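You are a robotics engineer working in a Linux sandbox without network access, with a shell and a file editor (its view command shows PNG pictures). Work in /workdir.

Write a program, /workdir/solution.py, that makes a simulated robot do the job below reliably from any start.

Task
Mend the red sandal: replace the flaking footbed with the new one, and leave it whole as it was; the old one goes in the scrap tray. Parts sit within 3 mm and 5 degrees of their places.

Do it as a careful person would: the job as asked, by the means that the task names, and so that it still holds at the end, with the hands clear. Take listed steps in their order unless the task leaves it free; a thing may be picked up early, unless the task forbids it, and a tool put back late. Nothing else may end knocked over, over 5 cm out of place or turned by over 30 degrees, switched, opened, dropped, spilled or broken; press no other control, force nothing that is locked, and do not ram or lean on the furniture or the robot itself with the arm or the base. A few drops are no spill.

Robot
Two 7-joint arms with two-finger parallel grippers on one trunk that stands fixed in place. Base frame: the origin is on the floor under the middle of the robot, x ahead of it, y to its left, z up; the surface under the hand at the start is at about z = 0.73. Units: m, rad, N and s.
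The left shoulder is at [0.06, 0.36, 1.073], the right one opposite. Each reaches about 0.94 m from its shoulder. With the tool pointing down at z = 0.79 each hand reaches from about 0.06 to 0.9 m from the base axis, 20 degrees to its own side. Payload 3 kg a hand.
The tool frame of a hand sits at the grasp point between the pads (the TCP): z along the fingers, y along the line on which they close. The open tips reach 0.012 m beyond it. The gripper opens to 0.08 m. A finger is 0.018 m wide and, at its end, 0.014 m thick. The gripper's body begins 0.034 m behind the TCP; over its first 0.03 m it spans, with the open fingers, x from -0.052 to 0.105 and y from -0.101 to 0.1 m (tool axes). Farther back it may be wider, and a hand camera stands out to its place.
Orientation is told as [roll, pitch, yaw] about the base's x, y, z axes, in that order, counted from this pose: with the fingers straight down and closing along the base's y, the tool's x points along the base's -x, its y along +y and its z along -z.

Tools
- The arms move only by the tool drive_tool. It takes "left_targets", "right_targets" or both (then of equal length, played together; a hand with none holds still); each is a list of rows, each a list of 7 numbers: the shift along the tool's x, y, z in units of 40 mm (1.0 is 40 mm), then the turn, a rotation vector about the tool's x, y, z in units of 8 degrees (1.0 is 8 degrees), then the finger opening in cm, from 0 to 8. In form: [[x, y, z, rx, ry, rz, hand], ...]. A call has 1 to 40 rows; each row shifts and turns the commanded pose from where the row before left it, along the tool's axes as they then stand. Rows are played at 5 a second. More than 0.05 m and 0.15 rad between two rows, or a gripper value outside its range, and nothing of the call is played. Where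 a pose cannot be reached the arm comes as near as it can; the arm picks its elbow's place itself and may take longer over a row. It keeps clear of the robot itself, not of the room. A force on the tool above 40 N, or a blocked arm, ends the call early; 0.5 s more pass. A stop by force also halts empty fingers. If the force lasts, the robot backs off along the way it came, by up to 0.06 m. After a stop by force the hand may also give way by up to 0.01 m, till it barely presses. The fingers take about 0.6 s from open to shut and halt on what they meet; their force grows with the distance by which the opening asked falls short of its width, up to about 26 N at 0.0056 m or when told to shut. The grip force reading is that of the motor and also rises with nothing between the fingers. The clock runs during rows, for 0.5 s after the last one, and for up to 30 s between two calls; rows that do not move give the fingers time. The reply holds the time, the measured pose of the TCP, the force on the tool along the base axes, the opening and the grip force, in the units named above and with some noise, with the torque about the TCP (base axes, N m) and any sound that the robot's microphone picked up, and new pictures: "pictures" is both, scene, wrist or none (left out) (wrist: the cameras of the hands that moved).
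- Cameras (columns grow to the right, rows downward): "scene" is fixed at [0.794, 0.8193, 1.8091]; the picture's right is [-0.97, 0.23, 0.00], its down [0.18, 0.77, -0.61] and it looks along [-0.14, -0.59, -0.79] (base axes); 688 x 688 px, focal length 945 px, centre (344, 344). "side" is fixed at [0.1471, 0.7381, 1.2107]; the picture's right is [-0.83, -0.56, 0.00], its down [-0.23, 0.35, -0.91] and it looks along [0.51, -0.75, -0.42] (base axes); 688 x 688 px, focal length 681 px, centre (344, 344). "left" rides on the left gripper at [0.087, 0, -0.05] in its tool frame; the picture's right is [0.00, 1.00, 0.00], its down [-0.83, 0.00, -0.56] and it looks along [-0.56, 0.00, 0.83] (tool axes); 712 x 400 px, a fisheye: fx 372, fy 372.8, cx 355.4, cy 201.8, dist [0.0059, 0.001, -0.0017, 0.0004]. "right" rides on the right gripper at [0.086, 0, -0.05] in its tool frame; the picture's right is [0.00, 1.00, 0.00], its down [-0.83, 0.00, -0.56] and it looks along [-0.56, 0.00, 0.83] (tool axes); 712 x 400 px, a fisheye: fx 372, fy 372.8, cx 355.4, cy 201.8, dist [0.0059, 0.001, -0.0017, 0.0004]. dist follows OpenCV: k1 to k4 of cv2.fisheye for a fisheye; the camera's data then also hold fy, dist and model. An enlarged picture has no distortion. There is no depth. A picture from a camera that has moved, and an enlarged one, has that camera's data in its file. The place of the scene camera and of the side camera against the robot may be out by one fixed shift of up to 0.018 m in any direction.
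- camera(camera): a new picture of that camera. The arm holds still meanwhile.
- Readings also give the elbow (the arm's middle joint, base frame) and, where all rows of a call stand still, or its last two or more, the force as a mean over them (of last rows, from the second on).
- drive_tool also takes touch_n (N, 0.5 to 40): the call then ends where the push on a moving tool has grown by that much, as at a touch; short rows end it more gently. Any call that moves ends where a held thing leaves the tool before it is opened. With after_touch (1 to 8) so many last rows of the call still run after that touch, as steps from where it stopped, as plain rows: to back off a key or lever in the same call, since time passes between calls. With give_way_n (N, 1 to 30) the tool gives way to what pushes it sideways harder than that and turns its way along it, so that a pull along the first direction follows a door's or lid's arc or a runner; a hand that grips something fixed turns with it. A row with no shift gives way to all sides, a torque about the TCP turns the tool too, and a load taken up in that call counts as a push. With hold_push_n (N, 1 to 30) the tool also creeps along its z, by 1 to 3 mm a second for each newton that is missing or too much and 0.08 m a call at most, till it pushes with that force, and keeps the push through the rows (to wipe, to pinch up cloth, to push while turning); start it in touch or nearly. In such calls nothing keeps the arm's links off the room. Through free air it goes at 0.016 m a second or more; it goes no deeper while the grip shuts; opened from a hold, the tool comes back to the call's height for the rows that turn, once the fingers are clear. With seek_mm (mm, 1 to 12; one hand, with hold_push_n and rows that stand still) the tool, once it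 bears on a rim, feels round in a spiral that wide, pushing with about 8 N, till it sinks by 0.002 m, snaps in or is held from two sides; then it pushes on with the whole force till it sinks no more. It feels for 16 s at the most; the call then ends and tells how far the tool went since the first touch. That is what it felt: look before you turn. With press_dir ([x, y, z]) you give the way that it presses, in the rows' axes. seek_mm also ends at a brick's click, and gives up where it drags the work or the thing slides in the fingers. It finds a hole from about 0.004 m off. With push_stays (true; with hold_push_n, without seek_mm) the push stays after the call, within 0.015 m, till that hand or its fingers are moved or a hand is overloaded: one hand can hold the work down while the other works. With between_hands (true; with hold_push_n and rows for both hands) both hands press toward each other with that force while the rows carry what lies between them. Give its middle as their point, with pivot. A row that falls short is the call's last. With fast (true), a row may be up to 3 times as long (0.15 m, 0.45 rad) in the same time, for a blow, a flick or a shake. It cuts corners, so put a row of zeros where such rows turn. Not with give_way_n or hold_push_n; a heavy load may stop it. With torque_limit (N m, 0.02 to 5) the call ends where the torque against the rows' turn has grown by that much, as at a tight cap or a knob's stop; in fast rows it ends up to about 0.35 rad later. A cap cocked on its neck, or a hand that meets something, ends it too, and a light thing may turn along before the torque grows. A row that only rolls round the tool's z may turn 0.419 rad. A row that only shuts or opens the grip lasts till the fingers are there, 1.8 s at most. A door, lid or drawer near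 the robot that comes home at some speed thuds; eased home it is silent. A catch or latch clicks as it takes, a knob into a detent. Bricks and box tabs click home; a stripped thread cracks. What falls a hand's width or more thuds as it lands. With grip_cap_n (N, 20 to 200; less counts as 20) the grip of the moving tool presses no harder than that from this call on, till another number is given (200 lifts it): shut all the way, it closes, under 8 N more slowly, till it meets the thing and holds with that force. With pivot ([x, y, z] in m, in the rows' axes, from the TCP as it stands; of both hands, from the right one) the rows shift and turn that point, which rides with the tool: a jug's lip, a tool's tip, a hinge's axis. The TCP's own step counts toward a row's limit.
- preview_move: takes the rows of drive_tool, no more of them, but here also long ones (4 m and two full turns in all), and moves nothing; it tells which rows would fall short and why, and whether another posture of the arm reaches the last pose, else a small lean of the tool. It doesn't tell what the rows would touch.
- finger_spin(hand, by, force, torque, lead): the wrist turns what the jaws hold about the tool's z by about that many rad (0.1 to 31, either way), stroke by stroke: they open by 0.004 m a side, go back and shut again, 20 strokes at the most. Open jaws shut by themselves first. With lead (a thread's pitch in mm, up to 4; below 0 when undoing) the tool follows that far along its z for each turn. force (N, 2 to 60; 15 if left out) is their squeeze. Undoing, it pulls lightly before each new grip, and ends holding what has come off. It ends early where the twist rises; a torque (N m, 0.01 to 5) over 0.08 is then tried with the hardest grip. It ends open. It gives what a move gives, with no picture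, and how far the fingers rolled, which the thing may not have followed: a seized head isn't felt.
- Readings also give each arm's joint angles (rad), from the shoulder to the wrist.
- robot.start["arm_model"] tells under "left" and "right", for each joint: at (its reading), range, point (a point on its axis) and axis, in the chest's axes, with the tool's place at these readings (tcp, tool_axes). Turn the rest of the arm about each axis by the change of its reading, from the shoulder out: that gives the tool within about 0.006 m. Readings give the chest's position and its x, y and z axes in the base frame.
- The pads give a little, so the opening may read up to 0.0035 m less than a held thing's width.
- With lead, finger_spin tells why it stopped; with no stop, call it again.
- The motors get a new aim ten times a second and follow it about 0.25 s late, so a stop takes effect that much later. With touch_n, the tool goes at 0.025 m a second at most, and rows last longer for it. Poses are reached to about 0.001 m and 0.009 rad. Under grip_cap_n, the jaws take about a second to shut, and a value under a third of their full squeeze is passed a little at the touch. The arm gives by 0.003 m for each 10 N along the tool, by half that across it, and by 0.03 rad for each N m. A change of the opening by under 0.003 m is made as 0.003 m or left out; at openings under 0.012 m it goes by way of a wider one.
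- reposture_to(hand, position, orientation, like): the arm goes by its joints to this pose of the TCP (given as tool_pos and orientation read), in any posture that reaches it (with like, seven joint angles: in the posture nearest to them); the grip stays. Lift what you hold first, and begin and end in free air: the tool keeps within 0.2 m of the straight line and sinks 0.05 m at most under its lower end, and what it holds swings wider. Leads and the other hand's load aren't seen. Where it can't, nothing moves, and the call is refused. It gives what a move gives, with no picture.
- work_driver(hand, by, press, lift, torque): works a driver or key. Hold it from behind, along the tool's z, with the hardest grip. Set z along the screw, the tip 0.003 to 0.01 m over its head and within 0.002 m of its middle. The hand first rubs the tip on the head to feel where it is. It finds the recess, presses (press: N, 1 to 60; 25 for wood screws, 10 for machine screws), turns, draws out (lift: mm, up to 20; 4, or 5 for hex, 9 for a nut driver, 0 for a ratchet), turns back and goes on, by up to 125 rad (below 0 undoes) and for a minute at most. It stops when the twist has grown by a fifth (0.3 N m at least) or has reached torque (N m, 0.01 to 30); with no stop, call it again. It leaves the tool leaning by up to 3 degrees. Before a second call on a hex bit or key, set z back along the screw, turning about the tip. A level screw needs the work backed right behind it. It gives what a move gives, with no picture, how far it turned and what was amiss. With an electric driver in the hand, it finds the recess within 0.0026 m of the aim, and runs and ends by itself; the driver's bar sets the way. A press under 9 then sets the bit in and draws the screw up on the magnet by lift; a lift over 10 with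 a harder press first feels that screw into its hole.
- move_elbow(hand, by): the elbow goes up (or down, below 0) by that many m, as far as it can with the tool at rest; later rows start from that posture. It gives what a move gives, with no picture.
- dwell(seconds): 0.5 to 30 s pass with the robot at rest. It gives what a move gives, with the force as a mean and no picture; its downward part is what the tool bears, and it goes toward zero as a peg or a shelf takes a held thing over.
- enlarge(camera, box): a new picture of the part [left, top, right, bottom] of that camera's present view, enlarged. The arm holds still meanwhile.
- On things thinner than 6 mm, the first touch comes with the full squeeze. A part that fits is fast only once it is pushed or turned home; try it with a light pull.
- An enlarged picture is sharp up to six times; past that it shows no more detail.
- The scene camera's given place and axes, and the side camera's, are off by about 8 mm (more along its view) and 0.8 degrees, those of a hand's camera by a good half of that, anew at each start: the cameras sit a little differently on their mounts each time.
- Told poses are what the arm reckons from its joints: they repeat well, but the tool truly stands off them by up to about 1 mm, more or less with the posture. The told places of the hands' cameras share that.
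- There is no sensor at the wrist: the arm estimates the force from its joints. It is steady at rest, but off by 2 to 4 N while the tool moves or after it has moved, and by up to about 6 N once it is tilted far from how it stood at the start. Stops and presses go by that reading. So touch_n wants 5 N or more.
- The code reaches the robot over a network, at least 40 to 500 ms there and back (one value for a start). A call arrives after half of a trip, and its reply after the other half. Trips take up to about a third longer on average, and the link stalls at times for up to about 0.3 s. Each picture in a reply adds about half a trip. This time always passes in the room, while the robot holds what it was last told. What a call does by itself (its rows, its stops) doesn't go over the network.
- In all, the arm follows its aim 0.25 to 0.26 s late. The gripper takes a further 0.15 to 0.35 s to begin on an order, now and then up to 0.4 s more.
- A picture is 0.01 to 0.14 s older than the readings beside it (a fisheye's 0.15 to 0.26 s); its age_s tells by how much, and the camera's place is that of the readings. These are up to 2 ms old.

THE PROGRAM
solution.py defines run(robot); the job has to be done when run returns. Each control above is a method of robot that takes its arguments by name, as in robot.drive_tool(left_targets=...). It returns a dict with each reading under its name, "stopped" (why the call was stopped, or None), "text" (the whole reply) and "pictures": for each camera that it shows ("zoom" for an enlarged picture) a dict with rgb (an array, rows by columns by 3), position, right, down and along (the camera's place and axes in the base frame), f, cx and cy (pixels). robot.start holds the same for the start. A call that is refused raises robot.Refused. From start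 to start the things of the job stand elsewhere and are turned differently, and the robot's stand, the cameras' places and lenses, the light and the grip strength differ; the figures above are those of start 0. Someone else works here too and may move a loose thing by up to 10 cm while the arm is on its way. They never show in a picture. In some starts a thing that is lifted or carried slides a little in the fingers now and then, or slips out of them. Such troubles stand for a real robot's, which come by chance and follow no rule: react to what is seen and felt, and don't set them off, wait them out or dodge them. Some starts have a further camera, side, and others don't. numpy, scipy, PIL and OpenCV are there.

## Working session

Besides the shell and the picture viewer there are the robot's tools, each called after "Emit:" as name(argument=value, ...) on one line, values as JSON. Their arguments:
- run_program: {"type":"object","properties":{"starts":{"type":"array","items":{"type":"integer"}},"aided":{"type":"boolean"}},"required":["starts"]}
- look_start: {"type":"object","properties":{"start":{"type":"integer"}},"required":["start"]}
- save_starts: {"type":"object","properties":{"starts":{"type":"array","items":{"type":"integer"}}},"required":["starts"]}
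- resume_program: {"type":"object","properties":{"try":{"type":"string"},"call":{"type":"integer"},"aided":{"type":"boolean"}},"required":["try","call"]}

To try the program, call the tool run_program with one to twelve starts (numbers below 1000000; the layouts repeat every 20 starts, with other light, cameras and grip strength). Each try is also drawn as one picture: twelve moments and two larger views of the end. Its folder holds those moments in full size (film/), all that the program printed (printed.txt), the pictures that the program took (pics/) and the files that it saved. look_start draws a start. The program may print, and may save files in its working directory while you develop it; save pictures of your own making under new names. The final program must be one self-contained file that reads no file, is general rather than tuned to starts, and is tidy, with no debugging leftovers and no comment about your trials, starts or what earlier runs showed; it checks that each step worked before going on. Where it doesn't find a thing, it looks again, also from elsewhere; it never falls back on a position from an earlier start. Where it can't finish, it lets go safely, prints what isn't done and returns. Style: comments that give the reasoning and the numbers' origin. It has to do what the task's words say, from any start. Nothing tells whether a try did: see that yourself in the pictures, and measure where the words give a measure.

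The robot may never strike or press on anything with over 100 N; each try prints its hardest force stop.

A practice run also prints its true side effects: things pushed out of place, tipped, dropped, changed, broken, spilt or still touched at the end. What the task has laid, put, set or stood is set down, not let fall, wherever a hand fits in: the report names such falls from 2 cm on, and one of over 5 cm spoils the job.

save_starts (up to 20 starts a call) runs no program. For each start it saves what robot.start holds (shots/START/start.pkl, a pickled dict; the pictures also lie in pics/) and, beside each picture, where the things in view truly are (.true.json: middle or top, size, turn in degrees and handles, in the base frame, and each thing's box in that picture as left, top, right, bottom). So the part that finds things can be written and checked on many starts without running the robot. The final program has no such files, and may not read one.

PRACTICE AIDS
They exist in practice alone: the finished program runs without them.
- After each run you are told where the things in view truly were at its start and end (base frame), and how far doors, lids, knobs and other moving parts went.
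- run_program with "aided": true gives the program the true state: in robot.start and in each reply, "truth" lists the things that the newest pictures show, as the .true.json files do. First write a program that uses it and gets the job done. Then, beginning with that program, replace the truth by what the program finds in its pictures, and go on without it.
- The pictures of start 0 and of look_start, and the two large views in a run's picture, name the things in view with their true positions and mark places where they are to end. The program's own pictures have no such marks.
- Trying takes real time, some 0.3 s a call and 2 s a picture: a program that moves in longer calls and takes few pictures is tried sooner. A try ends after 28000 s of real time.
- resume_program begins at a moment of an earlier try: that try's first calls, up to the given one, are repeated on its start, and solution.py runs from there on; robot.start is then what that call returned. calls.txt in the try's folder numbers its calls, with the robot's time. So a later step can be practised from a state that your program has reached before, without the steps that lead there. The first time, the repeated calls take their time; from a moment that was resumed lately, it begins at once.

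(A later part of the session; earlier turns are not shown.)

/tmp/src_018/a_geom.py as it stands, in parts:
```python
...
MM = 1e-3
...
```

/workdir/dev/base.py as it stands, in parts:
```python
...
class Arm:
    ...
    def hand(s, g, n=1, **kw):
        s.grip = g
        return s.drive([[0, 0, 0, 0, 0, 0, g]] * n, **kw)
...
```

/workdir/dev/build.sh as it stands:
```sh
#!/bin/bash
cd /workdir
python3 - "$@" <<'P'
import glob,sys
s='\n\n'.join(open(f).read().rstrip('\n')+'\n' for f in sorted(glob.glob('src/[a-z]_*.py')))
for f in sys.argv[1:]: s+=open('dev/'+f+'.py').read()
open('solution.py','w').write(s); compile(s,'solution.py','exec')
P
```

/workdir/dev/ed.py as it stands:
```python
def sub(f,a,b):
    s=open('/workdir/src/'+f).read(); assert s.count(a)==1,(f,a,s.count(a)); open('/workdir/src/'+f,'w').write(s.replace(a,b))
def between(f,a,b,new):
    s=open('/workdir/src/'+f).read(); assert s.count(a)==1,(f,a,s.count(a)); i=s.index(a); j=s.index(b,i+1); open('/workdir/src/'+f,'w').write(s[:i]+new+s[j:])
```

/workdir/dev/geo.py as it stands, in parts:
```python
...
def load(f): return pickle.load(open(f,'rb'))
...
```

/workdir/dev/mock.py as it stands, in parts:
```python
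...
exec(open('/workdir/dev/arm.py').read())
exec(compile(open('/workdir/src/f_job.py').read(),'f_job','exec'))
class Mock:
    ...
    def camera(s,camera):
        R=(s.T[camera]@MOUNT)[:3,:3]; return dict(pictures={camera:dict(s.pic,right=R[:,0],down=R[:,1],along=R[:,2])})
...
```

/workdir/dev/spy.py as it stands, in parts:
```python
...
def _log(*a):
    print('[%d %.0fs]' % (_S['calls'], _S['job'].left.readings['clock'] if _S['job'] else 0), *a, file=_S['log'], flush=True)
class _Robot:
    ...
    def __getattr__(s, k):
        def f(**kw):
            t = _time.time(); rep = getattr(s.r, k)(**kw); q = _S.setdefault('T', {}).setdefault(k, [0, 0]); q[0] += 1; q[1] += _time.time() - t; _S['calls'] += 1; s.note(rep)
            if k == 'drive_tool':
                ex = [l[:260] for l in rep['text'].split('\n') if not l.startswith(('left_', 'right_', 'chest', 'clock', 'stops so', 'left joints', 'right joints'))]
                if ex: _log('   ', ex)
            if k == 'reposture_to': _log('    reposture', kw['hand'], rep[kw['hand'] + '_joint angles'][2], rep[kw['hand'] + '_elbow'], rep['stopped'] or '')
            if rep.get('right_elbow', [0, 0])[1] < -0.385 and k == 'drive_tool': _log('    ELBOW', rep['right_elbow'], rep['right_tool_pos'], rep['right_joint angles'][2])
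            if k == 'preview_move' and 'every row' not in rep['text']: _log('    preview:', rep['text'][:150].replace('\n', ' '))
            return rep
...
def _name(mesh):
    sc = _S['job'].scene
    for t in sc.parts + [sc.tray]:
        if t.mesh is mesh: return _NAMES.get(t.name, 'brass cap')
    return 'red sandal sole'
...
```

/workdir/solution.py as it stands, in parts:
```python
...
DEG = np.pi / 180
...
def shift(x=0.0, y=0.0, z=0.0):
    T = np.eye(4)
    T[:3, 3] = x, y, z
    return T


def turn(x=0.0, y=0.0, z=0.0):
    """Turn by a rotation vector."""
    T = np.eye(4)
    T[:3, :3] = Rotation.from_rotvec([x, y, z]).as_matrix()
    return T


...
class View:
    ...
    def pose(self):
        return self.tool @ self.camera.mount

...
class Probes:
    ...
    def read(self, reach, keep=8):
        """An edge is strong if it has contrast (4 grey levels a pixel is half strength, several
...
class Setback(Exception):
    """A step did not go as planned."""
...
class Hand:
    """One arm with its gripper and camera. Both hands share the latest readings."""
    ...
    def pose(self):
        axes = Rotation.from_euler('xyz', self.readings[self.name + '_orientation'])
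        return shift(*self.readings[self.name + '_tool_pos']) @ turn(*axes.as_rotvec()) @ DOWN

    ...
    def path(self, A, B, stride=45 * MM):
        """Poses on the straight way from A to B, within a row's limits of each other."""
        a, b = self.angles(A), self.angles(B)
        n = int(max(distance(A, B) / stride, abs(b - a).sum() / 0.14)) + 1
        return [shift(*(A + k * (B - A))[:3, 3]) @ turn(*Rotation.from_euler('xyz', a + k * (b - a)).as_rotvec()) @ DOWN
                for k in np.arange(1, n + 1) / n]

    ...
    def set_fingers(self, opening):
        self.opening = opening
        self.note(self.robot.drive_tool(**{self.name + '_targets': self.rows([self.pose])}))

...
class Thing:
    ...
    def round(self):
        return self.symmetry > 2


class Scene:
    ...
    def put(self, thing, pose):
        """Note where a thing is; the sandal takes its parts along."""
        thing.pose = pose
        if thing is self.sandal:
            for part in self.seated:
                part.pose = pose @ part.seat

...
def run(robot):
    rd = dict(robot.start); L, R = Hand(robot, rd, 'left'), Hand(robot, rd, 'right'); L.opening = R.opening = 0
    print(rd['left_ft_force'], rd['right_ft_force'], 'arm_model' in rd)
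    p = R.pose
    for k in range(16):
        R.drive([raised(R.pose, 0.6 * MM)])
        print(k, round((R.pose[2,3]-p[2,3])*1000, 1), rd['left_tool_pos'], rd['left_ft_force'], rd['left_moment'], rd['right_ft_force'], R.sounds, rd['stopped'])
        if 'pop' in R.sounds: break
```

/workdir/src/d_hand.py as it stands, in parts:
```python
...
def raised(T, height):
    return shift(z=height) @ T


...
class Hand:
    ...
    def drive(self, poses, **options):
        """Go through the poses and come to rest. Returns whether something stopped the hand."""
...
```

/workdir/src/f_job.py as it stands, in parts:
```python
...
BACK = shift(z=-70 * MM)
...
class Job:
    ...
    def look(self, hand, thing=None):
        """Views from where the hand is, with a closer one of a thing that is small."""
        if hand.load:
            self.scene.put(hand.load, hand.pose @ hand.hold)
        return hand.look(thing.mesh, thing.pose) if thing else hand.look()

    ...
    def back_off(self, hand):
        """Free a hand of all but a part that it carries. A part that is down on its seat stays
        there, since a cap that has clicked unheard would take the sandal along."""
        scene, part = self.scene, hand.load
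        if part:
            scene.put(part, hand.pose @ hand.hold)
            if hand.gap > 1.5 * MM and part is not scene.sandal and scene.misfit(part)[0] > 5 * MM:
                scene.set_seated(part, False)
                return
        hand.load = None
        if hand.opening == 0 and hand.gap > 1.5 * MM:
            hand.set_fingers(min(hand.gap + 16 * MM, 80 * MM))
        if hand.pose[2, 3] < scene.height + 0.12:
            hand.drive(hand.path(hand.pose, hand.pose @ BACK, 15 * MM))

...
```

```bash
cd /workdir; ls shots | paste -sd' '; cat > /tmp/e.py <<'E'
exec(open('/workdir/dev/ed.py').read())
sub('f_job.py','''        if part:
            scene.put(part, hand.pose @ hand.hold)
            if hand.gap''','''        if part:
            # Fingers that have just lost their part need another moment to shut.
            hand.set_fingers(0)
            scene.put(part, hand.pose @ hand.hold)
            if hand.gap''')
E
python3 /tmp/e.py
cat > dev/mkfault.py <<'E'
import pickle,sys
# plan: {start: [(verb, part, kind, arg, nth)]}
plan=eval(open(sys.argv[1]).read()); out={}
for s,fs in plan.items():
    st=pickle.load(open(f'/workdir/shots/{s}/start.pkl','rb')); out[tuple(round(v,3) for v in list(st['left_tool_pos'])+list(st['right_tool_pos']))]=fs
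open('/workdir/dev/fault.py','w').write('\n_PLAN = %r\n'%out+'''
_ins = Job.insist
def _in(self, action, thing):
    if 'plan' not in _S:
        st = self.left.robot.start; k = np.r_[st['left_tool_pos'], st['right_tool_pos']]
        _S['plan'] = list(_PLAN[min(_PLAN, key=lambda q: abs(k - q).max())]); _log('PLAN', _S['plan'])
    _S['step'] = (action.__name__, thing.name); _S['trav'] = 0
    for f in list(_S['plan']):
        if f[0] == action.__name__ and f[1] in thing.name and f[2] == 'move':
            sc = self.scene; t = [t for t in sc.parts + [sc.sandal, sc.tray] if f[3] in t.name][0]; dx, dy, a = f[4]
            sc.put(t, shift(dx, dy) @ t.pose @ turn(z=a * DEG)); _S['plan'].remove(f); _log('FAULT', f)
    return _ins(self, action, thing)
Job.insist = _in
_fol = Hand.follow
def _f(self, poses):
    if self.load and _sys._getframe(2).f_code.co_name == 'travel':
        _S['trav'] += 1
        for f in _S['plan']:
            if f[0] == _S['step'][0] and f[1] in _S['step'][1] and f[2] == 'drop' and _S['trav'] >= f[4]:
                _S['plan'].remove(f); goal = self.pose[:2, 3] + f[3] * (poses[-1] - self.pose)[:2, 3]
                k = int(np.argmin([np.linalg.norm(T[:2, 3] - goal) - 0.1 * T[2, 3] for T in poses]))
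                T = poses[k].copy(); T[:2, 3] = goal
                _fol(self, poses[:k] + self.path(poses[k - 1] if k else self.pose, T)); _log('FAULT', f, np.round((self.pose @ self.hold)[:3, 3], 3))
                self.set_fingers(self.load.opening); self.set_fingers(0); self.look()
                _log('   now', [(t['centre'], t['yaw'], t['tilt']) for t in _S['truth'] if t['name'] == _name(self.load.mesh)])
                raise Setback('induced slip')
    _fol(self, poses)
Hand.follow = _f
''')
E
cat > /tmp/plan1 <<'E'
{0:[('set_aside','left rear','drop',0.6,1),('put_on','right front','drop',0.5,1)],
1:[('set_aside','ankle','drop',0.7,1),('put_on','toe','drop',0.4,1)],
2:[('set_aside','toe','drop',0.4,1),('put_on','ankle','drop',0.6,1)],
3:[('set_aside','pad','drop',0.4,1),('put_on','pad','drop',0.85,1)],
4:[('scrap','old','drop',0.1,1),('put_on','new','drop',0.7,1)],
5:[('scrap','old','drop',0.6,1),('put_on','new','drop',0.8,2)],
6:[('set_aside','left front','move','sandal',(0.04,-0.05,8)),('scrap','old','move','tray',(-0.06,0.05,10)),('put_on','right rear','move','right rear',(0.03,-0.06,0))],
7:[('put_on','new','move','new',(0.05,0.06,10)),('put_on','pad','move','pad',(-0.02,0.02,0)),('put_on','toe','move','sandal',(0.02,0.02,5))],
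8:[('set_aside','left front','drop',0.0,1),('set_aside','right rear','drop',0.2,1),('put_on','left rear','drop',1.0,1)],
9:[('put_on','right rear','drop',0.8,1),('put_on','left front','drop',0.1,1),('put_on','left rear','drop',0.9,1)],
10:[('set_aside','ankle','drop',0.1,1),('put_on','toe','drop',0.9,1)],
11:[('scrap','old','drop',0.35,1),('put_on','new','drop',0.15,1)]}
E
python3 dev/mkfault.py /tmp/plan1; dev/build.sh spy fault; grep -c . solution.py; python3 -c "
exec(open('/workdir/dev/fault.py').read().split('_ins =')[0]); print(len(_PLAN))"
```

```text
0 1 10 11 12 13 14 15 16 17 18 19 2 3 4 5 6 7 8 9
1496
12
```

Emit:
run_program(starts=[0,1,2,3,4,5,6,7,8,9,10,11], aided=true)

```text
start 0: the program ran to its end; ended at 768 s after 444 calls; force stops 1, the hardest at 40 N; side effects: none; picture: runs/020_start0/film.png
truly, at the start (base frame, m): red sandal sole middle [0.611, 0.072, 0.747], turned -92.0 degrees; new footbed middle [0.622, 0.34, 0.748], turned 0.0 degrees; heel pad middle [0.613, 0.162, 0.757], turned -92.0 degrees; toe strap middle [0.609, 0.017, 0.775], turned -92.0 degrees; ankle strap middle [0.613, 0.15, 0.786], turned -92.0 degrees; brass cap middle [0.551, 0.019, 0.763], turned -92.0 degrees; brass cap middle [0.667, 0.015, 0.763], turned -92.0 degrees; brass cap middle [0.563, 0.133, 0.763], turned -92.0 degrees; brass cap middle [0.661, 0.13, 0.763], turned -92.0 degrees; flaking footbed middle [0.611, 0.072, 0.751], turned -92.0 degrees; scrap tray top [0.584, -0.197, 0.734], turned -95.0 degrees; scrap tray middle [0.584, -0.197, 0.745], turned -95.0 degrees
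truly, at the end (base frame, m): red sandal sole middle [0.607, 0.072, 0.747], turned -89.0 degrees; new footbed middle [0.606, 0.072, 0.751], turned -89.0 degrees; heel pad middle [0.604, 0.162, 0.757], turned -94.0 degrees; toe strap middle [0.608, 0.017, 0.775], turned -90.0 degrees; ankle strap middle [0.605, 0.15, 0.786], turned -89.0 degrees; brass cap middle [0.549, 0.017, 0.763], turned -68.0 degrees; brass cap middle [0.665, 0.018, 0.763], turned -90.0 degrees; brass cap middle [0.557, 0.132, 0.763], turned -90.0 degrees; brass cap middle [0.655, 0.132, 0.763], turned -89.0 degrees; flaking footbed middle [0.584, -0.196, 0.736], turned -4.0 degrees; scrap tray top [0.584, -0.197, 0.734], turned -95.0 degrees; scrap tray middle [0.584, -0.197, 0.745], turned -95.0 degrees; leaflet middle [0.879, 0.112, 0.863], turned -88.0 degrees
Done.

start 1: the program ran to its end; ended at 701 s after 463 calls; force stops 0; side effects: none; picture: runs/020_start1/film.png
truly, at the start (base frame, m): red sandal sole middle [0.614, -0.073, 0.747], turned -103.0 degrees; new footbed middle [0.672, 0.19, 0.748], turned 0.0 degrees; heel pad middle [0.634, 0.015, 0.757], turned -103.0 degrees; toe strap middle [0.602, -0.126, 0.775], turned -103.0 degrees; ankle strap middle [0.631, 0.003, 0.786], turned -103.0 degrees; brass cap middle [0.545, -0.113, 0.763], turned -103.0 degrees; brass cap middle [0.658, -0.139, 0.763], turned -103.0 degrees; brass cap middle [0.58, -0.003, 0.763], turned -103.0 degrees; brass cap middle [0.675, -0.025, 0.763], turned -103.0 degrees; flaking footbed middle [0.614, -0.073, 0.751], turned -103.0 degrees; scrap tray top [0.641, -0.385, 0.734], turned -103.0 degrees; scrap tray middle [0.641, -0.385, 0.745], turned -103.0 degrees
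truly, at the end (base frame, m): red sandal sole middle [0.612, -0.072, 0.747], turned -100.0 degrees; new footbed middle [0.612, -0.071, 0.751], turned -100.0 degrees; heel pad middle [0.627, 0.017, 0.757], turned -97.0 degrees; toe strap middle [0.602, -0.126, 0.775], turned -101.0 degrees; ankle strap middle [0.626, 0.005, 0.786], turned -100.0 degrees; brass cap middle [0.545, -0.115, 0.763], turned -100.0 degrees; brass cap middle [0.66, -0.136, 0.763], turned -101.0 degrees; brass cap middle [0.575, -0.004, 0.763], turned -100.0 degrees; brass cap middle [0.672, -0.021, 0.763], turned -101.0 degrees; flaking footbed middle [0.642, -0.386, 0.736], turned -10.0 degrees; scrap tray top [0.641, -0.385, 0.734], turned -103.0 degrees; scrap tray middle [0.641, -0.385, 0.745], turned -103.0 degrees
Done.

start 2: the program ran to its end; ended at 854 s after 496 calls; force stops 1, the hardest at 40 N; side effects: none; picture: runs/020_start2/film.png
truly, at the start (base frame, m): red sandal sole middle [0.614, 0.106, 0.747], turned -121.0 degrees; new footbed middle [0.672, 0.34, 0.748], turned 0.0 degrees; heel pad middle [0.661, 0.184, 0.757], turned -121.0 degrees; toe strap middle [0.586, 0.059, 0.775], turned -121.0 degrees; ankle strap middle [0.654, 0.173, 0.786], turned -121.0 degrees; brass cap middle [0.536, 0.089, 0.763], turned -121.0 degrees; brass cap middle [0.636, 0.029, 0.763], turned -121.0 degrees; brass cap middle [0.603, 0.183, 0.763], turned -121.0 degrees; brass cap middle [0.687, 0.133, 0.763], turned -121.0 degrees; flaking footbed middle [0.614, 0.106, 0.751], turned -121.0 degrees; scrap tray top [0.581, -0.23, 0.734], turned -78.0 degrees; scrap tray middle [0.581, -0.23, 0.745], turned -78.0 degrees; leaflet middle [0.909,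 0.026, 0.863], turned -94.0 degrees
truly, at the end (base frame, m): red sandal sole middle [0.612, 0.107, 0.747], turned -119.0 degrees; new footbed middle [0.611, 0.107, 0.751], turned -119.0 degrees; heel pad middle [0.654, 0.185, 0.757], turned -130.0 degrees; toe strap middle [0.585, 0.059, 0.775], turned -120.0 degrees; ankle strap middle [0.649, 0.175, 0.786], turned -119.0 degrees; brass cap middle [0.534, 0.087, 0.763], turned -119.0 degrees; brass cap middle [0.636, 0.031, 0.763], turned -119.0 degrees; brass cap middle [0.599, 0.183, 0.763], turned -120.0 degrees; brass cap middle [0.684, 0.135, 0.763], turned -115.0 degrees; flaking footbed middle [0.58, -0.23, 0.736], turned 11.0 degrees; scrap tray top [0.581, -0.23, 0.734], turned -78.0 degrees; scrap tray middle [0.581, -0.23, 0.745], turned -78.0 degrees
Setback: the right hand was stopped (stopped in row 2 (right hand): the force on the tool passed its limit at 40 N (the readings are from after the stop); the commanded pose is now the measured one).
Done.

start 3: the program ran to its end; ended at 764 s after 451 calls; force stops 0; side effects: none; picture: runs/020_start3/film.png
truly, at the start (base frame, m): red sandal sole middle [0.671, 0.091, 0.747], turned -90.0 degrees; new footbed middle [0.672, 0.34, 0.748], turned 0.0 degrees; heel pad middle [0.671, 0.182, 0.757], turned -90.0 degrees; toe strap middle [0.671, 0.037, 0.775], turned -90.0 degrees; ankle strap middle [0.671, 0.169, 0.786], turned -90.0 degrees; brass cap middle [0.613, 0.036, 0.763], turned -90.0 degrees; brass cap middle [0.729, 0.037, 0.763], turned -90.0 degrees; brass cap middle [0.622, 0.151, 0.763], turned -90.0 degrees; brass cap middle [0.72, 0.152, 0.763], turned -90.0 degrees; flaking footbed middle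 [0.671, 0.092, 0.751], turned -90.0 degrees; scrap tray top [0.665, -0.249, 0.734], turned -79.0 degrees; scrap tray middle [0.665, -0.249, 0.745], turned -79.0 degrees
truly, at the end (base frame, m): red sandal sole middle [0.669, 0.091, 0.747], turned -89.0 degrees; new footbed middle [0.669, 0.092, 0.751], turned -88.0 degrees; heel pad middle [0.666, 0.181, 0.757], turned -90.0 degrees; toe strap middle [0.671, 0.036, 0.775], turned -89.0 degrees; ankle strap middle [0.666, 0.169, 0.786], turned -88.0 degrees; brass cap middle [0.612, 0.035, 0.763], turned -88.0 degrees; brass cap middle [0.728, 0.037, 0.763], turned -88.0 degrees; brass cap middle [0.619, 0.15, 0.763], turned -72.0 degrees; brass cap middle [0.717, 0.152, 0.763], turned -88.0 degrees; flaking footbed middle [0.664, -0.248, 0.736], turned 11.0 degrees; scrap tray top [0.665, -0.249, 0.734], turned -79.0 degrees; scrap tray middle [0.665, -0.249, 0.745], turned -79.0 degrees
Done.

start 4: the program ran to its end; ended at 707 s after 502 calls; force stops 0; side effects: none; picture: runs/020_start4/film.png
truly, at the start (base frame, m): red sandal sole middle [0.548, -0.086, 0.747], turned -63.0 degrees; new footbed middle [0.622, 0.24, 0.748], turned 0.0 degrees; heel pad middle [0.507, -0.006, 0.757], turned -63.0 degrees; toe strap middle [0.573, -0.135, 0.775], turned -63.0 degrees; ankle strap middle [0.513, -0.016, 0.786], turned -63.0 degrees; brass cap middle [0.521, -0.161, 0.763], turned -63.0 degrees; brass cap middle [0.625, -0.108, 0.763], turned -63.0 degrees; brass cap middle [0.477, -0.054, 0.763], turned -63.0 degrees; brass cap middle [0.564, -0.01, 0.763], turned -63.0 degrees; flaking footbed middle [0.548, -0.086, 0.751], turned -63.0 degrees; scrap tray top [0.673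, -0.357, 0.734], turned -87.0 degrees; leaflet middle [0.87, 0.044, 0.863], turned -89.0 degrees; scrap tray middle [0.673, -0.357, 0.745], turned -87.0 degrees
truly, at the end (base frame, m): red sandal sole middle [0.547, -0.085, 0.747], turned -62.0 degrees; new footbed middle [0.548, -0.085, 0.751], turned -62.0 degrees; heel pad middle [0.505, -0.006, 0.757], turned -62.0 degrees; toe strap middle [0.573, -0.134, 0.775], turned -63.0 degrees; ankle strap middle [0.51, -0.016, 0.786], turned -62.0 degrees; brass cap middle [0.522, -0.16, 0.763], turned -62.0 degrees; brass cap middle [0.624, -0.106, 0.763], turned -63.0 degrees; brass cap middle [0.476, -0.055, 0.763], turned -63.0 degrees; brass cap middle [0.563, -0.009, 0.763], turned -62.0 degrees; flaking footbed middle [0.671, -0.357, 0.736], turned 3.0 degrees; scrap tray top [0.673, -0.357, 0.734], turned -87.0 degrees; scrap tray middle [0.673, -0.357, 0.745], turned -87.0 degrees
Setback: the new footbed does not go down on its seat.
Done.

start 5: the program ran to its end; ended at 644 s after 463 calls; force stops 0; side effects: none; picture: runs/020_start5/film.png
truly, at the start (base frame, m): red sandal sole middle [0.688, -0.039, 0.747], turned -55.0 degrees; new footbed middle [0.822, 0.29, 0.748], turned 0.0 degrees; heel pad middle [0.636, 0.035, 0.757], turned -55.0 degrees; toe strap middle [0.719, -0.084, 0.775], turned -55.0 degrees; ankle strap middle [0.643, 0.025, 0.786], turned -55.0 degrees; brass cap middle [0.671, -0.117, 0.763], turned -55.0 degrees; brass cap middle [0.767, -0.051, 0.763], turned -55.0 degrees; brass cap middle [0.613, -0.017, 0.763], turned -55.0 degrees; brass cap middle [0.694, 0.039, 0.763], turned -55.0 degrees; flaking footbed middle [0.688, -0.039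, 0.751], turned -55.0 degrees; scrap tray top [0.813, -0.316, 0.734], turned -97.0 degrees; scrap tray middle [0.813, -0.316, 0.745], turned -97.0 degrees
truly, at the end (base frame, m): red sandal sole middle [0.686, -0.041, 0.747], turned -55.0 degrees; new footbed middle [0.686, -0.041, 0.751], turned -55.0 degrees; heel pad middle [0.633, 0.032, 0.757], turned -56.0 degrees; toe strap middle [0.718, -0.086, 0.775], turned -55.0 degrees; ankle strap middle [0.64, 0.022, 0.786], turned -54.0 degrees; brass cap middle [0.67, -0.119, 0.763], turned -53.0 degrees; brass cap middle [0.765, -0.052, 0.763], turned -55.0 degrees; brass cap middle [0.611, -0.02, 0.763], turned -55.0 degrees; brass cap middle [0.691, 0.036, 0.763], turned -55.0 degrees; flaking footbed middle [0.811, -0.315, 0.736], turned -7.0 degrees; scrap tray top [0.813, -0.316, 0.734], turned -97.0 degrees; scrap tray middle [0.813, -0.316, 0.745], turned -97.0 degrees
Done.

start 6: the program ran to its end; ended at 678 s after 469 calls; force stops 0; side effects: none; picture: runs/020_start6/film.png
truly, at the start (base frame, m): red sandal sole middle [0.502, 0.025, 0.747], turned -95.0 degrees; new footbed middle [0.622, 0.34, 0.748], turned 0.0 degrees; heel pad middle [0.51, 0.114, 0.757], turned -95.0 degrees; toe strap middle [0.498, -0.03, 0.775], turned -95.0 degrees; ankle strap middle [0.509, 0.102, 0.786], turned -95.0 degrees; brass cap middle [0.44, -0.025, 0.763], turned -95.0 degrees; brass cap middle [0.556, -0.035, 0.763], turned -95.0 degrees; brass cap middle [0.459, 0.089, 0.763], turned -95.0 degrees; brass cap middle [0.556, 0.08, 0.763], turned -95.0 degrees; flaking footbed middle [0.502, 0.025, 0.751], turned -95.0 degrees; scrap tray top [0.613, -0.249, 0.734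], turned -101.0 degrees; scrap tray middle [0.613, -0.249, 0.745], turned -101.0 degrees; leaflet middle [0.875, 0.112, 0.863], turned -85.0 degrees
truly, at the end (base frame, m): red sandal sole middle [0.503, 0.024, 0.747], turned -94.0 degrees; new footbed middle [0.502, 0.024, 0.751], turned -94.0 degrees; heel pad middle [0.507, 0.113, 0.757], turned -97.0 degrees; toe strap middle [0.499, -0.031, 0.775], turned -94.0 degrees; ankle strap middle [0.507, 0.102, 0.786], turned -93.0 degrees; brass cap middle [0.441, -0.027, 0.763], turned -92.0 degrees; brass cap middle [0.557, -0.034, 0.763], turned -94.0 degrees; brass cap middle [0.458, 0.087, 0.763], turned -94.0 degrees; brass cap middle [0.555, 0.081, 0.763], turned -93.0 degrees; flaking footbed middle [0.612, -0.248, 0.736], turned -11.0 degrees; scrap tray top [0.613, -0.249, 0.734], turned -101.0 degrees; scrap tray middle [0.613, -0.249, 0.745], turned -101.0 degrees; leaflet middle [0.875, 0.112, 0.863], turned -85.0 degrees
Done.

start 7: the program ran to its end; ended at 705 s after 487 calls; force stops 0; side effects: none; picture: runs/020_start7/film.png
truly, at the start (base frame, m): red sandal sole middle [0.545, -0.096, 0.747], turned -127.0 degrees; new footbed middle [0.622, 0.19, 0.748], turned 0.0 degrees; heel pad middle [0.599, -0.024, 0.757], turned -127.0 degrees; toe strap middle [0.511, -0.14, 0.775], turned -127.0 degrees; ankle strap middle [0.592, -0.034, 0.786], turned -127.0 degrees; brass cap middle [0.465, -0.105, 0.763], turned -127.0 degrees; brass cap middle [0.558, -0.175, 0.763], turned -127.0 degrees; brass cap middle [0.542, -0.019, 0.763], turned -127.0 degrees; brass cap middle [0.62, -0.078, 0.763], turned -127.0 degrees; flaking footbed middle [0.545,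 -0.096, 0.751], turned -127.0 degrees; scrap tray top [0.564, -0.371, 0.734], turned -86.0 degrees; scrap tray middle [0.564, -0.371, 0.745], turned -86.0 degrees
truly, at the end (base frame, m): red sandal sole middle [0.543, -0.095, 0.747], turned -125.0 degrees; new footbed middle [0.543, -0.095, 0.751], turned -125.0 degrees; heel pad middle [0.594, -0.021, 0.757], turned -122.0 degrees; toe strap middle [0.511, -0.14, 0.775], turned -126.0 degrees; ankle strap middle [0.587, -0.031, 0.786], turned -124.0 degrees; brass cap middle [0.464, -0.107, 0.763], turned -124.0 degrees; brass cap middle [0.559, -0.173, 0.763], turned -125.0 degrees; brass cap middle [0.538, -0.018, 0.763], turned -125.0 degrees; brass cap middle [0.618, -0.074, 0.763], turned -125.0 degrees; flaking footbed middle [0.562, -0.37, 0.736], turned 3.0 degrees; scrap tray top [0.564, -0.371, 0.734], turned -86.0 degrees; scrap tray middle [0.564, -0.371, 0.745], turned -86.0 degrees
Setback: the fingers missed the ankle strap.
Done.

start 8: the program ran to its end; ended at 719 s after 455 calls; force stops 0; side effects: none; picture: runs/020_start8/film.png
truly, at the start (base frame, m): red sandal sole middle [0.443, 0.11, 0.747], turned -47.0 degrees; new footbed middle [0.622, 0.34, 0.748], turned 0.0 degrees; heel pad middle [0.381, 0.175, 0.757], turned -47.0 degrees; toe strap middle [0.481, 0.07, 0.775], turned -47.0 degrees; ankle strap middle [0.39, 0.167, 0.786], turned -47.0 degrees; brass cap middle [0.439, 0.03, 0.763], turned -47.0 degrees; brass cap middle [0.523, 0.11, 0.763], turned -47.0 degrees; brass cap middle [0.366, 0.12, 0.763], turned -47.0 degrees; brass cap middle [0.438, 0.187, 0.763], turned -47.0 degrees; flaking footbed middle [0.443, 0.11, 0.751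], turned -47.0 degrees; scrap tray top [0.535, -0.226, 0.734], turned -73.0 degrees; scrap tray middle [0.535, -0.226, 0.745], turned -73.0 degrees
truly, at the end (base frame, m): red sandal sole middle [0.442, 0.109, 0.747], turned -45.0 degrees; new footbed middle [0.442, 0.108, 0.751], turned -45.0 degrees; heel pad middle [0.378, 0.171, 0.757], turned -46.0 degrees; toe strap middle [0.481, 0.07, 0.775], turned -46.0 degrees; ankle strap middle [0.387, 0.163, 0.786], turned -45.0 degrees; brass cap middle [0.439, 0.029, 0.763], turned -44.0 degrees; brass cap middle [0.522, 0.11, 0.763], turned -46.0 degrees; brass cap middle [0.365, 0.117, 0.763], turned -45.0 degrees; brass cap middle [0.435, 0.186, 0.763], turned -45.0 degrees; flaking footbed middle [0.535, -0.225, 0.736], turned 17.0 degrees; scrap tray top [0.535, -0.226, 0.734], turned -73.0 degrees; scrap tray middle [0.535, -0.226, 0.745], turned -73.0 degrees; leaflet middle [0.889, 0.199, 0.863], turned -93.0 degrees
Done.

start 9: the program ran to its end; ended at 716 s after 435 calls; force stops 0; side effects: none; picture: runs/020_start9/film.png
truly, at the start (base frame, m): red sandal sole middle [0.554, 0.012, 0.747], turned -55.0 degrees; new footbed middle [0.672, 0.24, 0.748], turned 0.0 degrees; heel pad middle [0.502, 0.086, 0.757], turned -55.0 degrees; toe strap middle [0.586, -0.032, 0.775], turned -55.0 degrees; ankle strap middle [0.509, 0.076, 0.786], turned -55.0 degrees; brass cap middle [0.538, -0.066, 0.763], turned -55.0 degrees; brass cap middle [0.633, 0.001, 0.763], turned -55.0 degrees; brass cap middle [0.479, 0.033, 0.763], turned -55.0 degrees; brass cap middle [0.559, 0.09, 0.763], turned -55.0 degrees; flaking footbed middle [0.554, 0.012, 0.751], turned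 -55.0 degrees; scrap tray top [0.614, -0.335, 0.734], turned -103.0 degrees; scrap tray middle [0.614, -0.335, 0.745], turned -103.0 degrees; leaflet middle [0.931, 0.035, 0.863], turned -92.0 degrees
truly, at the end (base frame, m): red sandal sole middle [0.551, 0.012, 0.747], turned -53.0 degrees; new footbed middle [0.551, 0.011, 0.751], turned -53.0 degrees; heel pad middle [0.497, 0.083, 0.757], turned -56.0 degrees; toe strap middle [0.585, -0.032, 0.775], turned -54.0 degrees; ankle strap middle [0.504, 0.074, 0.786], turned -53.0 degrees; brass cap middle [0.538, -0.067, 0.763], turned -52.0 degrees; brass cap middle [0.631, 0.002, 0.763], turned -54.0 degrees; brass cap middle [0.476, 0.031, 0.763], turned -54.0 degrees; brass cap middle [0.555, 0.089, 0.763], turned -53.0 degrees; flaking footbed middle [0.612, -0.333, 0.736], turned -13.0 degrees; scrap tray top [0.614, -0.335, 0.734], turned -103.0 degrees; scrap tray middle [0.614, -0.335, 0.745], turned -103.0 degrees
Done.

start 10: the program ran to its end; ended at 737 s after 461 calls; force stops 0; side effects: none; picture: runs/020_start10/film.png
truly, at the start (base frame, m): red sandal sole middle [0.505, 0.047, 0.747], turned -112.0 degrees; new footbed middle [0.622, 0.34, 0.748], turned 0.0 degrees; heel pad middle [0.539, 0.13, 0.757], turned -112.0 degrees; toe strap middle [0.485, -0.004, 0.775], turned -112.0 degrees; ankle strap middle [0.534, 0.119, 0.786], turned -112.0 degrees; brass cap middle [0.431, 0.018, 0.763], turned -112.0 degrees; brass cap middle [0.539, -0.026, 0.763], turned -112.0 degrees; brass cap middle [0.482, 0.121, 0.763], turned -112.0 degrees; brass cap middle [0.573, 0.084, 0.763], turned -112.0 degrees; flaking footbed middle [0.505, 0.047, 0.751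], turned -112.0 degrees; scrap tray top [0.618, -0.223, 0.734], turned -95.0 degrees; scrap tray middle [0.618, -0.223, 0.745], turned -95.0 degrees; leaflet middle [0.878, 0.132, 0.863], turned -90.0 degrees
truly, at the end (base frame, m): red sandal sole middle [0.502, 0.047, 0.747], turned -109.0 degrees; new footbed middle [0.502, 0.048, 0.751], turned -109.0 degrees; heel pad middle [0.53, 0.133, 0.757], turned -110.0 degrees; toe strap middle [0.484, -0.004, 0.775], turned -110.0 degrees; ankle strap middle [0.526, 0.122, 0.786], turned -108.0 degrees; brass cap middle [0.429, 0.014, 0.763], turned -108.0 degrees; brass cap middle [0.539, -0.023, 0.763], turned -110.0 degrees; brass cap middle [0.475, 0.12, 0.763], turned -110.0 degrees; brass cap middle [0.568, 0.088, 0.763], turned -89.0 degrees; flaking footbed middle [0.617, -0.221, 0.736], turned -6.0 degrees; scrap tray top [0.618, -0.223, 0.734], turned -95.0 degrees; scrap tray middle [0.618, -0.223, 0.745], turned -95.0 degrees; leaflet middle [0.878, 0.132, 0.863], turned -90.0 degrees
Done.

start 11: the program ran to its end; ended at 740 s after 461 calls; force stops 0; side effects: none; picture: runs/020_start11/film.png
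truly, at the start (base frame, m): red sandal sole middle [0.474, -0.029, 0.747], turned -140.0 degrees; new footbed middle [0.622, 0.29, 0.748], turned 0.0 degrees; heel pad middle [0.543, 0.029, 0.757], turned -140.0 degrees; toe strap middle [0.432, -0.064, 0.775], turned -140.0 degrees; ankle strap middle [0.534, 0.022, 0.786], turned -140.0 degrees; brass cap middle [0.395, -0.019, 0.763], turned -140.0 degrees; brass cap middle [0.469, -0.108, 0.763], turned -140.0 degrees; brass cap middle [0.489, 0.048, 0.763], turned -140.0 degrees; brass cap middle [0.552, -0.027, 0.763], turned -140.0 degrees; flaking footbed middle [0.474, -0.028, 0.751], turned -140.0 degrees; scrap tray top [0.58, -0.314, 0.734], turned -89.0 degrees; scrap tray middle [0.58, -0.314, 0.745], turned -89.0 degrees; leaflet middle [0.874, 0.085, 0.863], turned -93.0 degrees
truly, at the end (base frame, m): red sandal sole middle [0.473, -0.028, 0.747], turned -139.0 degrees; new footbed middle [0.474, -0.027, 0.751], turned -139.0 degrees; heel pad middle [0.541, 0.033, 0.757], turned -140.0 degrees; toe strap middle [0.432, -0.063, 0.775], turned -140.0 degrees; ankle strap middle [0.532, 0.024, 0.786], turned -138.0 degrees; brass cap middle [0.394, -0.02, 0.763], turned -139.0 degrees; brass cap middle [0.47, -0.107, 0.763], turned -139.0 degrees; brass cap middle [0.487, 0.049, 0.763], turned -140.0 degrees; brass cap middle [0.551, -0.025, 0.763], turned -139.0 degrees; flaking footbed middle [0.578, -0.315, 0.736], turned 1.0 degrees; scrap tray top [0.58, -0.314, 0.734], turned -89.0 degrees; scrap tray middle [0.58, -0.314, 0.745], turned -89.0 degrees; leaflet middle [0.874, 0.085, 0.863], turned -93.0 degrees
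Done.
```

```bash
cd /workdir/runs; grep -h -c FAULT 020_*/spy.txt | paste -sd' '; grep -H -E 'leant|passed its limit' 020_*/spy.txt | cut -c1-200; for s in 2 4 7; do echo "== $s"; grep -n -B9 -A40 '!!' 020_start$s/spy.txt | grep -v 'fit.*detect\|reposture' | cut -c1-200 | head -24; done; tail -qn1 020_*/spy.txt | sed 's/.*elbows//' | paste -sd' '
```

```text
0 0 0 0 0 0 0 0 0 0 0 0
020_start0/spy.txt:[127 231s]     ['heard: pop', 'stopped in row 5 (left hand): the force on the tool passed its limit at 40 N (the readings are from after the stop); the commanded pose is now the mea
020_start2/spy.txt:[69 138s]     ['stopped in row 2 (right hand): the force on the tool passed its limit at 40 N (the readings are from after the stop); the commanded pose is now the measured one']
020_start2/spy.txt:[69 139s]   !! set_aside the right hand was stopped (stopped in row 2 (right hand): the force on the tool passed its limit at 40 N (the readings are from after the stop); the comman
== 2
39-[49 104s] set_aside ['the left rear cap'] real 187
42-[55 114s]   fit 20 track red sandal sole sup 0.59 moved [-0.4 -0.5 -0.3] [ 0.2 -0.3  0.1] err [-0.7 -0.3  0.2] yaw -2/-2 tilt 0/0
43-[57 120s]   creep left  at [0.442 0.056 0.773] [ -0. -18. -92.] off [ 0.5  0.1 -0.5] F 2.6
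44-[58 122s]   shut left gap 13.0 gf 24.1
45-[66 134s]   press right F 10.2 [0.5471 0.0089 0.8098]
46-[67 134s]     ['heard: pop']
47-[69 138s]     ['stopped in row 2 (right hand): the force on the tool passed its limit at 40 N (the readings are from after the stop); the commanded pose is now the measured one']
48:[69 139s]   !! set_aside the right hand was stopped (stopped in row 2 (right hand): the force on the tool passed its limit at 40 N (the readings are from after the stop); the commanded pose is now 
49-[69 139s]      gaps [13.0, 5.8] [array([0.442, 0.057, 0.79 ]), array([0.547, 0.008, 0.81 ])]
50-[69 139s] recover ['the left rear cap'] real 289
51-[70 140s]   shut left gap 13.0 gf 24.0
52-[71 142s] unload ['left'] real 297
54-[77 149s]   fit 21 see_hold brass cap sup 0.61 moved [-0.7  0.3 -0. ] [ 0.   0.6 -0. ] err [-1.  -1.1  0.3] yaw -92/-2 tilt 0/0
55-[77 149s]   fit 22 see_hold brass cap sup 0.63 moved [-1.   0.2  0.5] [ 0.   3.1 -0. ] err [-1.  -1.9 -0.2] yaw -92/-2 tilt 3/0
56-[78 153s]   creep left  at [0.475 0.094 0.747] [ -0. -18. -92.] off [-0.  -0.3  0.6] F 2.2
57-[82 156s] find ['the left rear cap'] real 314
79-[95 174s]   DETECT the left rear cap sup 0.61 [0.476 0.09  0.73 ] err [-0.4 -0.9  0.2] yaw -97/-2 tilt 0/0
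== 4
135-[244 367s]   fit 57 see_hold new footbed sup 0.67 moved [-0.   0.4 -0. ] [ 0.1 -0.1 -0.2] err [ 0.3 -0.1  0.1] yaw -1/-1 tilt 0/0
136-[244 367s]   fit 58 see_hold new footbed sup 0.67 moved [-0.   0.4  0. ] [ 0.1 -0.1 -0.2] err [ 0.3 -0.1  0.1] yaw -1/-1 tilt 0/0
137-[244 367s]   fit 59 track red sandal sole sup 0.54 moved [0.6 0.6 0.8] [-0.  -0.   0.5] err [ 0.9 -0.2  0.7] yaw -1/-1 tilt 0/0
138-[246 370s]   fit 60 see_hold new footbed sup 0.65 moved [-0.   0.   0.1] [-0.   0.1 -0. ] err [0.3 0.3 0.3] yaw -1/-1 tilt 0/0
139-[246 370s]   fit 61 see_hold new footbed sup 0.65 moved [-0.   0.   0.1] [-0.   0.2 -0. ] err [0.3 0.3 0.2] yaw -1/-1 tilt 0/0
140-[246 370s]   clearance 10.9
141-[250 374s]   settle off [ 0.4 -0.2  0.3] 0.23 deg
142-[251 374s]     ["stopped in row 5 (left hand): the force on the tool changed by as much as was asked; the commanded pose now lies on the row's line, as far along as the tool got"]
143-[251 376s]   creep left stopped at [ 0.477 -0.004  0.768] [ 0.  0. -1.] off [ 0.1 -0.4 12.6] F -1.0
144:[251 376s]   !! put_on the new footbed does not go down on its seat
145-[251 376s]      gaps [60.5, 77.0] [array([ 0.477, -0.004,  0.768]), array([ 0.571, -0.34 ,  1.01 ])]
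146-[251 376s] recover ['the new footbed'] real 607
147-[252 376s]   shut left gap 60.5 gf 27.3
148-[252 376s] unload ['left'] real 607
149-[255 380s]   fit 62 see_hold new footbed sup 0.79 moved [-0.   0.  -0.1] [ 0.  -0.2 -0. ] err [0.5 0.6 0.1] yaw -0/0 tilt 1/0
150-[255 380s]   fit 63 see_hold new footbed sup 0.79 moved [-0.   0.  -0.1] [ 0.  -0.2 -0. ] err [0.5 0.6 0.1] yaw -0/0 tilt 1/0
151-[256 382s]   creep left  at [0.6   0.237 0.753] [ 0.  1. -0.] off [ 0.8  0.  -0. ] F 0.5
152-[259 385s] find ['the new footbed'] real 617
162-[269 396s]   DETECT the new footbed sup 0.70 [0.621 0.24  0.746] err [0.3 0.1 0.8] yaw 0/0 tilt 0/0
173-[280 414s]   DETECT the new footbed sup 0.73 [0.621 0.24  0.747] err [0.4 0.4 1.2] yaw 0/0 tilt 0/0
174-[280 414s] put_on ['the new footbed'] real 647
176-[284 422s]   fit 80 track new footbed sup 0.76 moved [ 0.5 -0.3 -0.5] [-0.1  0.1 -0.2] err [0.9 0.1 0.7] yaw -0/0 tilt 0/0
177-[286 428s]   creep left  at [0.6   0.237 0.753] [-0.  0.  0.] off [-0.3  0.   0.8] F 1.2
178-[290 432s]   shut left gap 60.8 gf 27.9
== 7
178-[309 456s]   fit 76 track ankle strap sup 0.62 moved [ 0.1 -0.5  0.1] [-0. -0. -0.] err [-0.5 -0.7  1. ] yaw -2/-2 tilt 0/0
179-[311 461s]   creep left  at [0.306 0.031 0.795] [-0. -0. -2.] off [-0.1  0.4 -0.1] F 3.9
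180-[312 463s]   shut left gap 0.0 gf 26.4
181:[312 463s]   !! put_on the fingers missed the ankle strap
182-[312 463s]      gaps [0.0, 53.2] [array([0.306, 0.031, 0.795]), array([ 0.57 , -0.34 ,  1.012])]
183-[312 463s] recover ['the ankle strap'] real 674
184-[313 465s] find ['the ankle strap'] real 675
207-[324 477s]   DETECT the ankle strap sup 0.56 [0.35  0.107 0.73 ] err [ 0.5 -0.2 -0.3] yaw -7/-7 tilt 0/0
 [-0.3631, 0.3601]  [-0.3919, 0.3619]  [-0.365, 0.3629]  [-0.361, 0.361]  [-0.364, 0.3621]  [-0.3611, 0.3611]  [-0.363, 0.362]  [-0.3619, 0.3611]  [-0.363, 0.3619]  [-0.365, 0.3781]  [-0.3602, 0.3608]  [-0.3619, 0.362]
```

```bash
cd /workdir; sed -n 56,72p runs/020_start2/calls.txt | paste -sd' '; cat > dev/x2.py <<'E'

def run(robot):
    rd = dict(robot.start); L, R = Hand(robot, rd, 'left'), Hand(robot, rd, 'right'); L.opening = R.opening = 0
    def st(tag):
        print(tag, rd['left_tool_pos'], rd['left_ft_force'], rd['right_tool_pos'], rd['right_ft_force'], rd['right_moment'], R.gap, rd['right_joint angles'], rd['stopped'], [l for l in rd['text'].split('\n') if not l.startswith(('left_', 'right_', 'chest', 'clock', 'stops so', 'left joints', 'right joints'))])
    def pics():
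        for c in ('right', 'left'): robot.camera(camera=c)
    st('start'); low = L.pose
    L.drive(L.path(low, raised(low, 8 * MM), 1.2 * MM)); st('pull')
    L.drive(L.path(L.pose, raised(low, 17 * MM), 2 * MM)); st('lift'); pics()
    R.drive(R.path(R.pose, R.pose @ BACK)); st('back'); pics()
E
dev/build.sh x2
```

```text
56 115.5 s drive_tool 57 120.1 s drive_tool 58 121.5 s drive_tool 59 124.4 s drive_tool 60 125.8 s drive_tool 61 127.6 s drive_tool 62 128.9 s drive_tool 63 130.1 s drive_tool 64 131.3 s drive_tool 65 132.6 s drive_tool 66 133.8 s drive_tool 67 136.2 s drive_tool 68 138.2 s drive_tool 69 139.3 s drive_tool 70 140.3 s drive_tool 71 142.4 s drive_tool 72 145.1 s drive_tool
```

Emit:
resume_program(try="020_start2", call=66)

```text
start 2: the program ran to its end; ended at 142 s after 7 calls; force stops 0; side effects: rs cap3 is still touched; picture: runs/021_start2/film.png
truly, at the start (base frame, m): red sandal sole middle [0.614, 0.106, 0.747], turned -121.0 degrees; new footbed middle [0.672, 0.34, 0.748], turned 0.0 degrees; heel pad middle [0.661, 0.184, 0.757], turned -121.0 degrees; toe strap middle [0.586, 0.059, 0.775], turned -121.0 degrees; ankle strap middle [0.654, 0.173, 0.786], turned -121.0 degrees; brass cap middle [0.536, 0.089, 0.763], turned -121.0 degrees; brass cap middle [0.636, 0.029, 0.763], turned -121.0 degrees; brass cap middle [0.603, 0.183, 0.763], turned -121.0 degrees; brass cap middle [0.687, 0.133, 0.763], turned -121.0 degrees; flaking footbed middle [0.614, 0.106, 0.751], turned -121.0 degrees; scrap tray top [0.581, -0.23, 0.734], turned -78.0 degrees; scrap tray middle [0.581, -0.23, 0.745], turned -78.0 degrees; leaflet middle [0.909, 0.026, 0.863], turned -94.0 degrees
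truly, at the end (base frame, m): red sandal sole middle [0.5, 0.002, 0.747], turned -2.0 degrees; new footbed middle [0.672, 0.34, 0.748], turned 0.0 degrees; heel pad middle [0.409, 0.006, 0.757], turned -10.0 degrees; toe strap middle [0.555, 0.0, 0.775], turned -1.0 degrees; ankle strap middle [0.422, 0.005, 0.786], turned -2.0 degrees; brass cap middle [0.553, -0.058, 0.763], turned -2.0 degrees; brass cap middle [0.556, 0.058, 0.763], turned -2.0 degrees; brass cap middle [0.438, -0.045, 0.763], turned -2.0 degrees; brass cap middle [0.442, 0.054, 0.78], turned -2.0 degrees; flaking footbed middle [0.499, 0.002, 0.751], turned -2.0 degrees; scrap tray top [0.581, -0.23, 0.734], turned -78.0 degrees; scrap tray middle [0.581, -0.23, 0.745], turned -78.0 degrees; leaflet middle [0.909, 0.026, 0.863], turned -94.0 degrees
start [0.4409, 0.0565, 0.7727] [0.5, 1.6, 1.5] [0.5468, 0.0089, 0.8098] [-0.4, -0.9, 11.5] [0.09, 0.01, 0.05] 0.0 [0.024, 0.663, 0.621, 2.114, 0.864, 0.213, -1.883] None []
pull [0.4406, 0.0554, 0.7808] [1.3, 1.4, 2.4] [0.5471, 0.0085, 0.81] [-0.9, -1.5, 11.6] [0.01, -0.05, 0.0] 0.0 [0.024, 0.663, 0.621, 2.114, 0.862, 0.213, -1.883] None ['heard: pop']
lift [0.4414, 0.0567, 0.7896] [-0.1, 2.0, 1.1] [0.5472, 0.0085, 0.81] [-0.9, -1.4, 11.6] [0.01, -0.06, -0.01] 0.0 [0.024, 0.663, 0.621, 2.114, 0.862, 0.213, -1.883] None []
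back [0.4421, 0.0567, 0.79] [0.6, 1.8, 2.2] [0.5452, -0.0314, 0.8626] [1.0, 0.4, 0.7] [0.02, -0.09, -0.05] 0.0 [-0.082, 0.473, 0.651, 2.224, 0.873, 0.332, -1.871] None []
```

```bash
cd /workdir; ls runs/021_start2/pics | paste -sd' '; python3 - <<'E'
from PIL import Image
import glob
fs=sorted(glob.glob('/workdir/runs/021_start2/pics/*.png'))[-4:]
print(fs)
ims=[Image.open(f).convert('RGB') for f in fs]
m=Image.new('RGB',(1424,800))
for i,im in enumerate(ims): m.paste(im,(712*(i%2),400*(i//2)))
m.save('/tmp/m.png')
E
```

```text
089_right.json 089_right.png 090_left.json 090_left.png 092_right.json 092_right.png 093_left.json 093_left.png
['/workdir/runs/021_start2/pics/089_right.png', '/workdir/runs/021_start2/pics/090_left.png', '/workdir/runs/021_start2/pics/092_right.png', '/workdir/runs/021_start2/pics/093_left.png']
```

View /tmp/m.png

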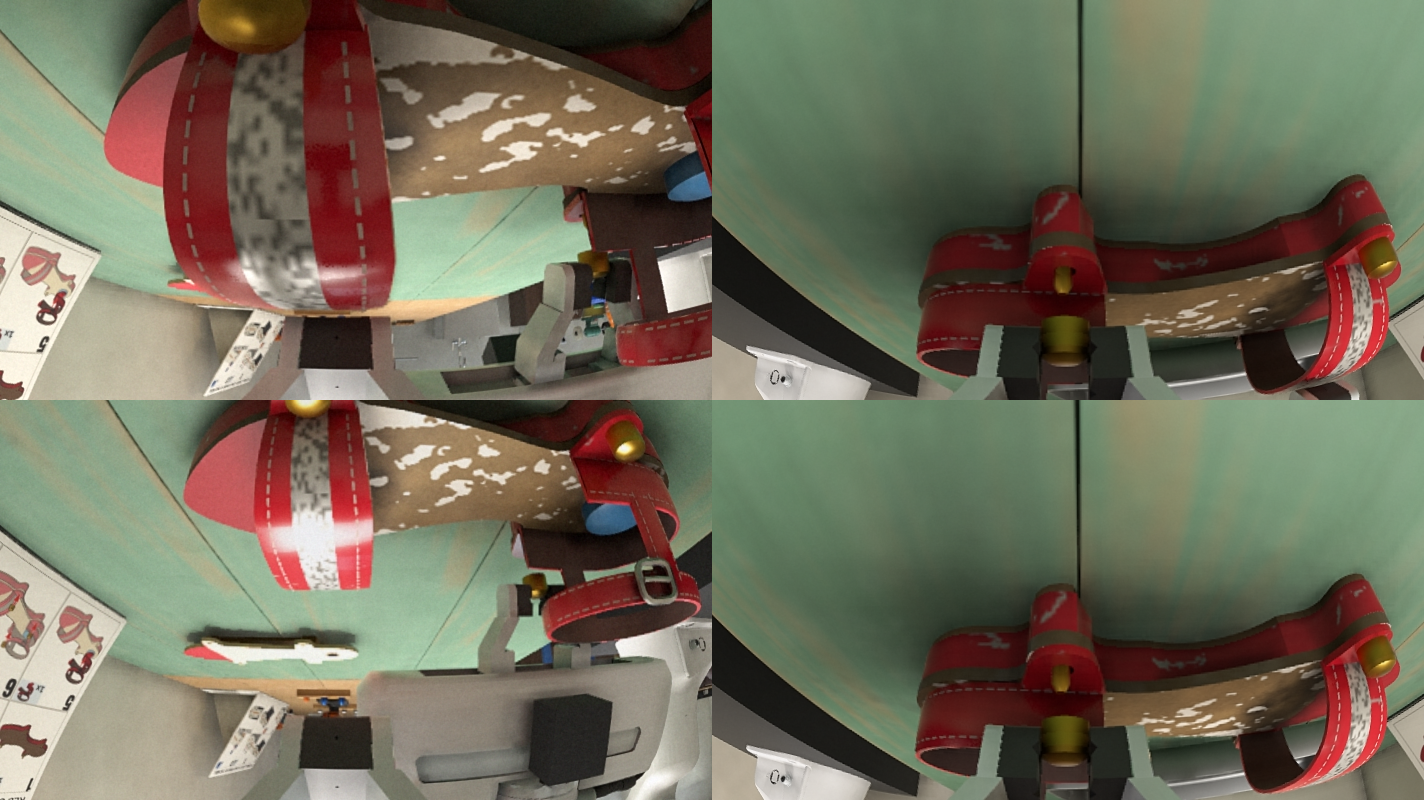

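```bash
cd /workdir; cat > dev/x2.py <<'E'

def run(robot):
    rd = dict(robot.start); L, R = Hand(robot, rd, 'left'), Hand(robot, rd, 'right'); L.opening = R.opening = 0
    def st(tag):
        print(tag, rd['left_tool_pos'], rd['left_ft_force'], rd['right_tool_pos'], rd['right_ft_force'], rd['right_moment'], R.gap, rd['right_gripper_force'], rd['right_joint angles'], rd['stopped'], [l for l in rd['text'].split('\n') if not l.startswith(('left_', 'right_', 'chest', 'clock', 'stops so', 'left joints', 'right joints'))])
    st('start')
    R.drive(R.path(R.pose, R.pose @ BACK)); st('back')
    for c in ('right', 'left'): robot.camera(camera=c)
E
dev/build.sh x2
```

```text
(no output)
```

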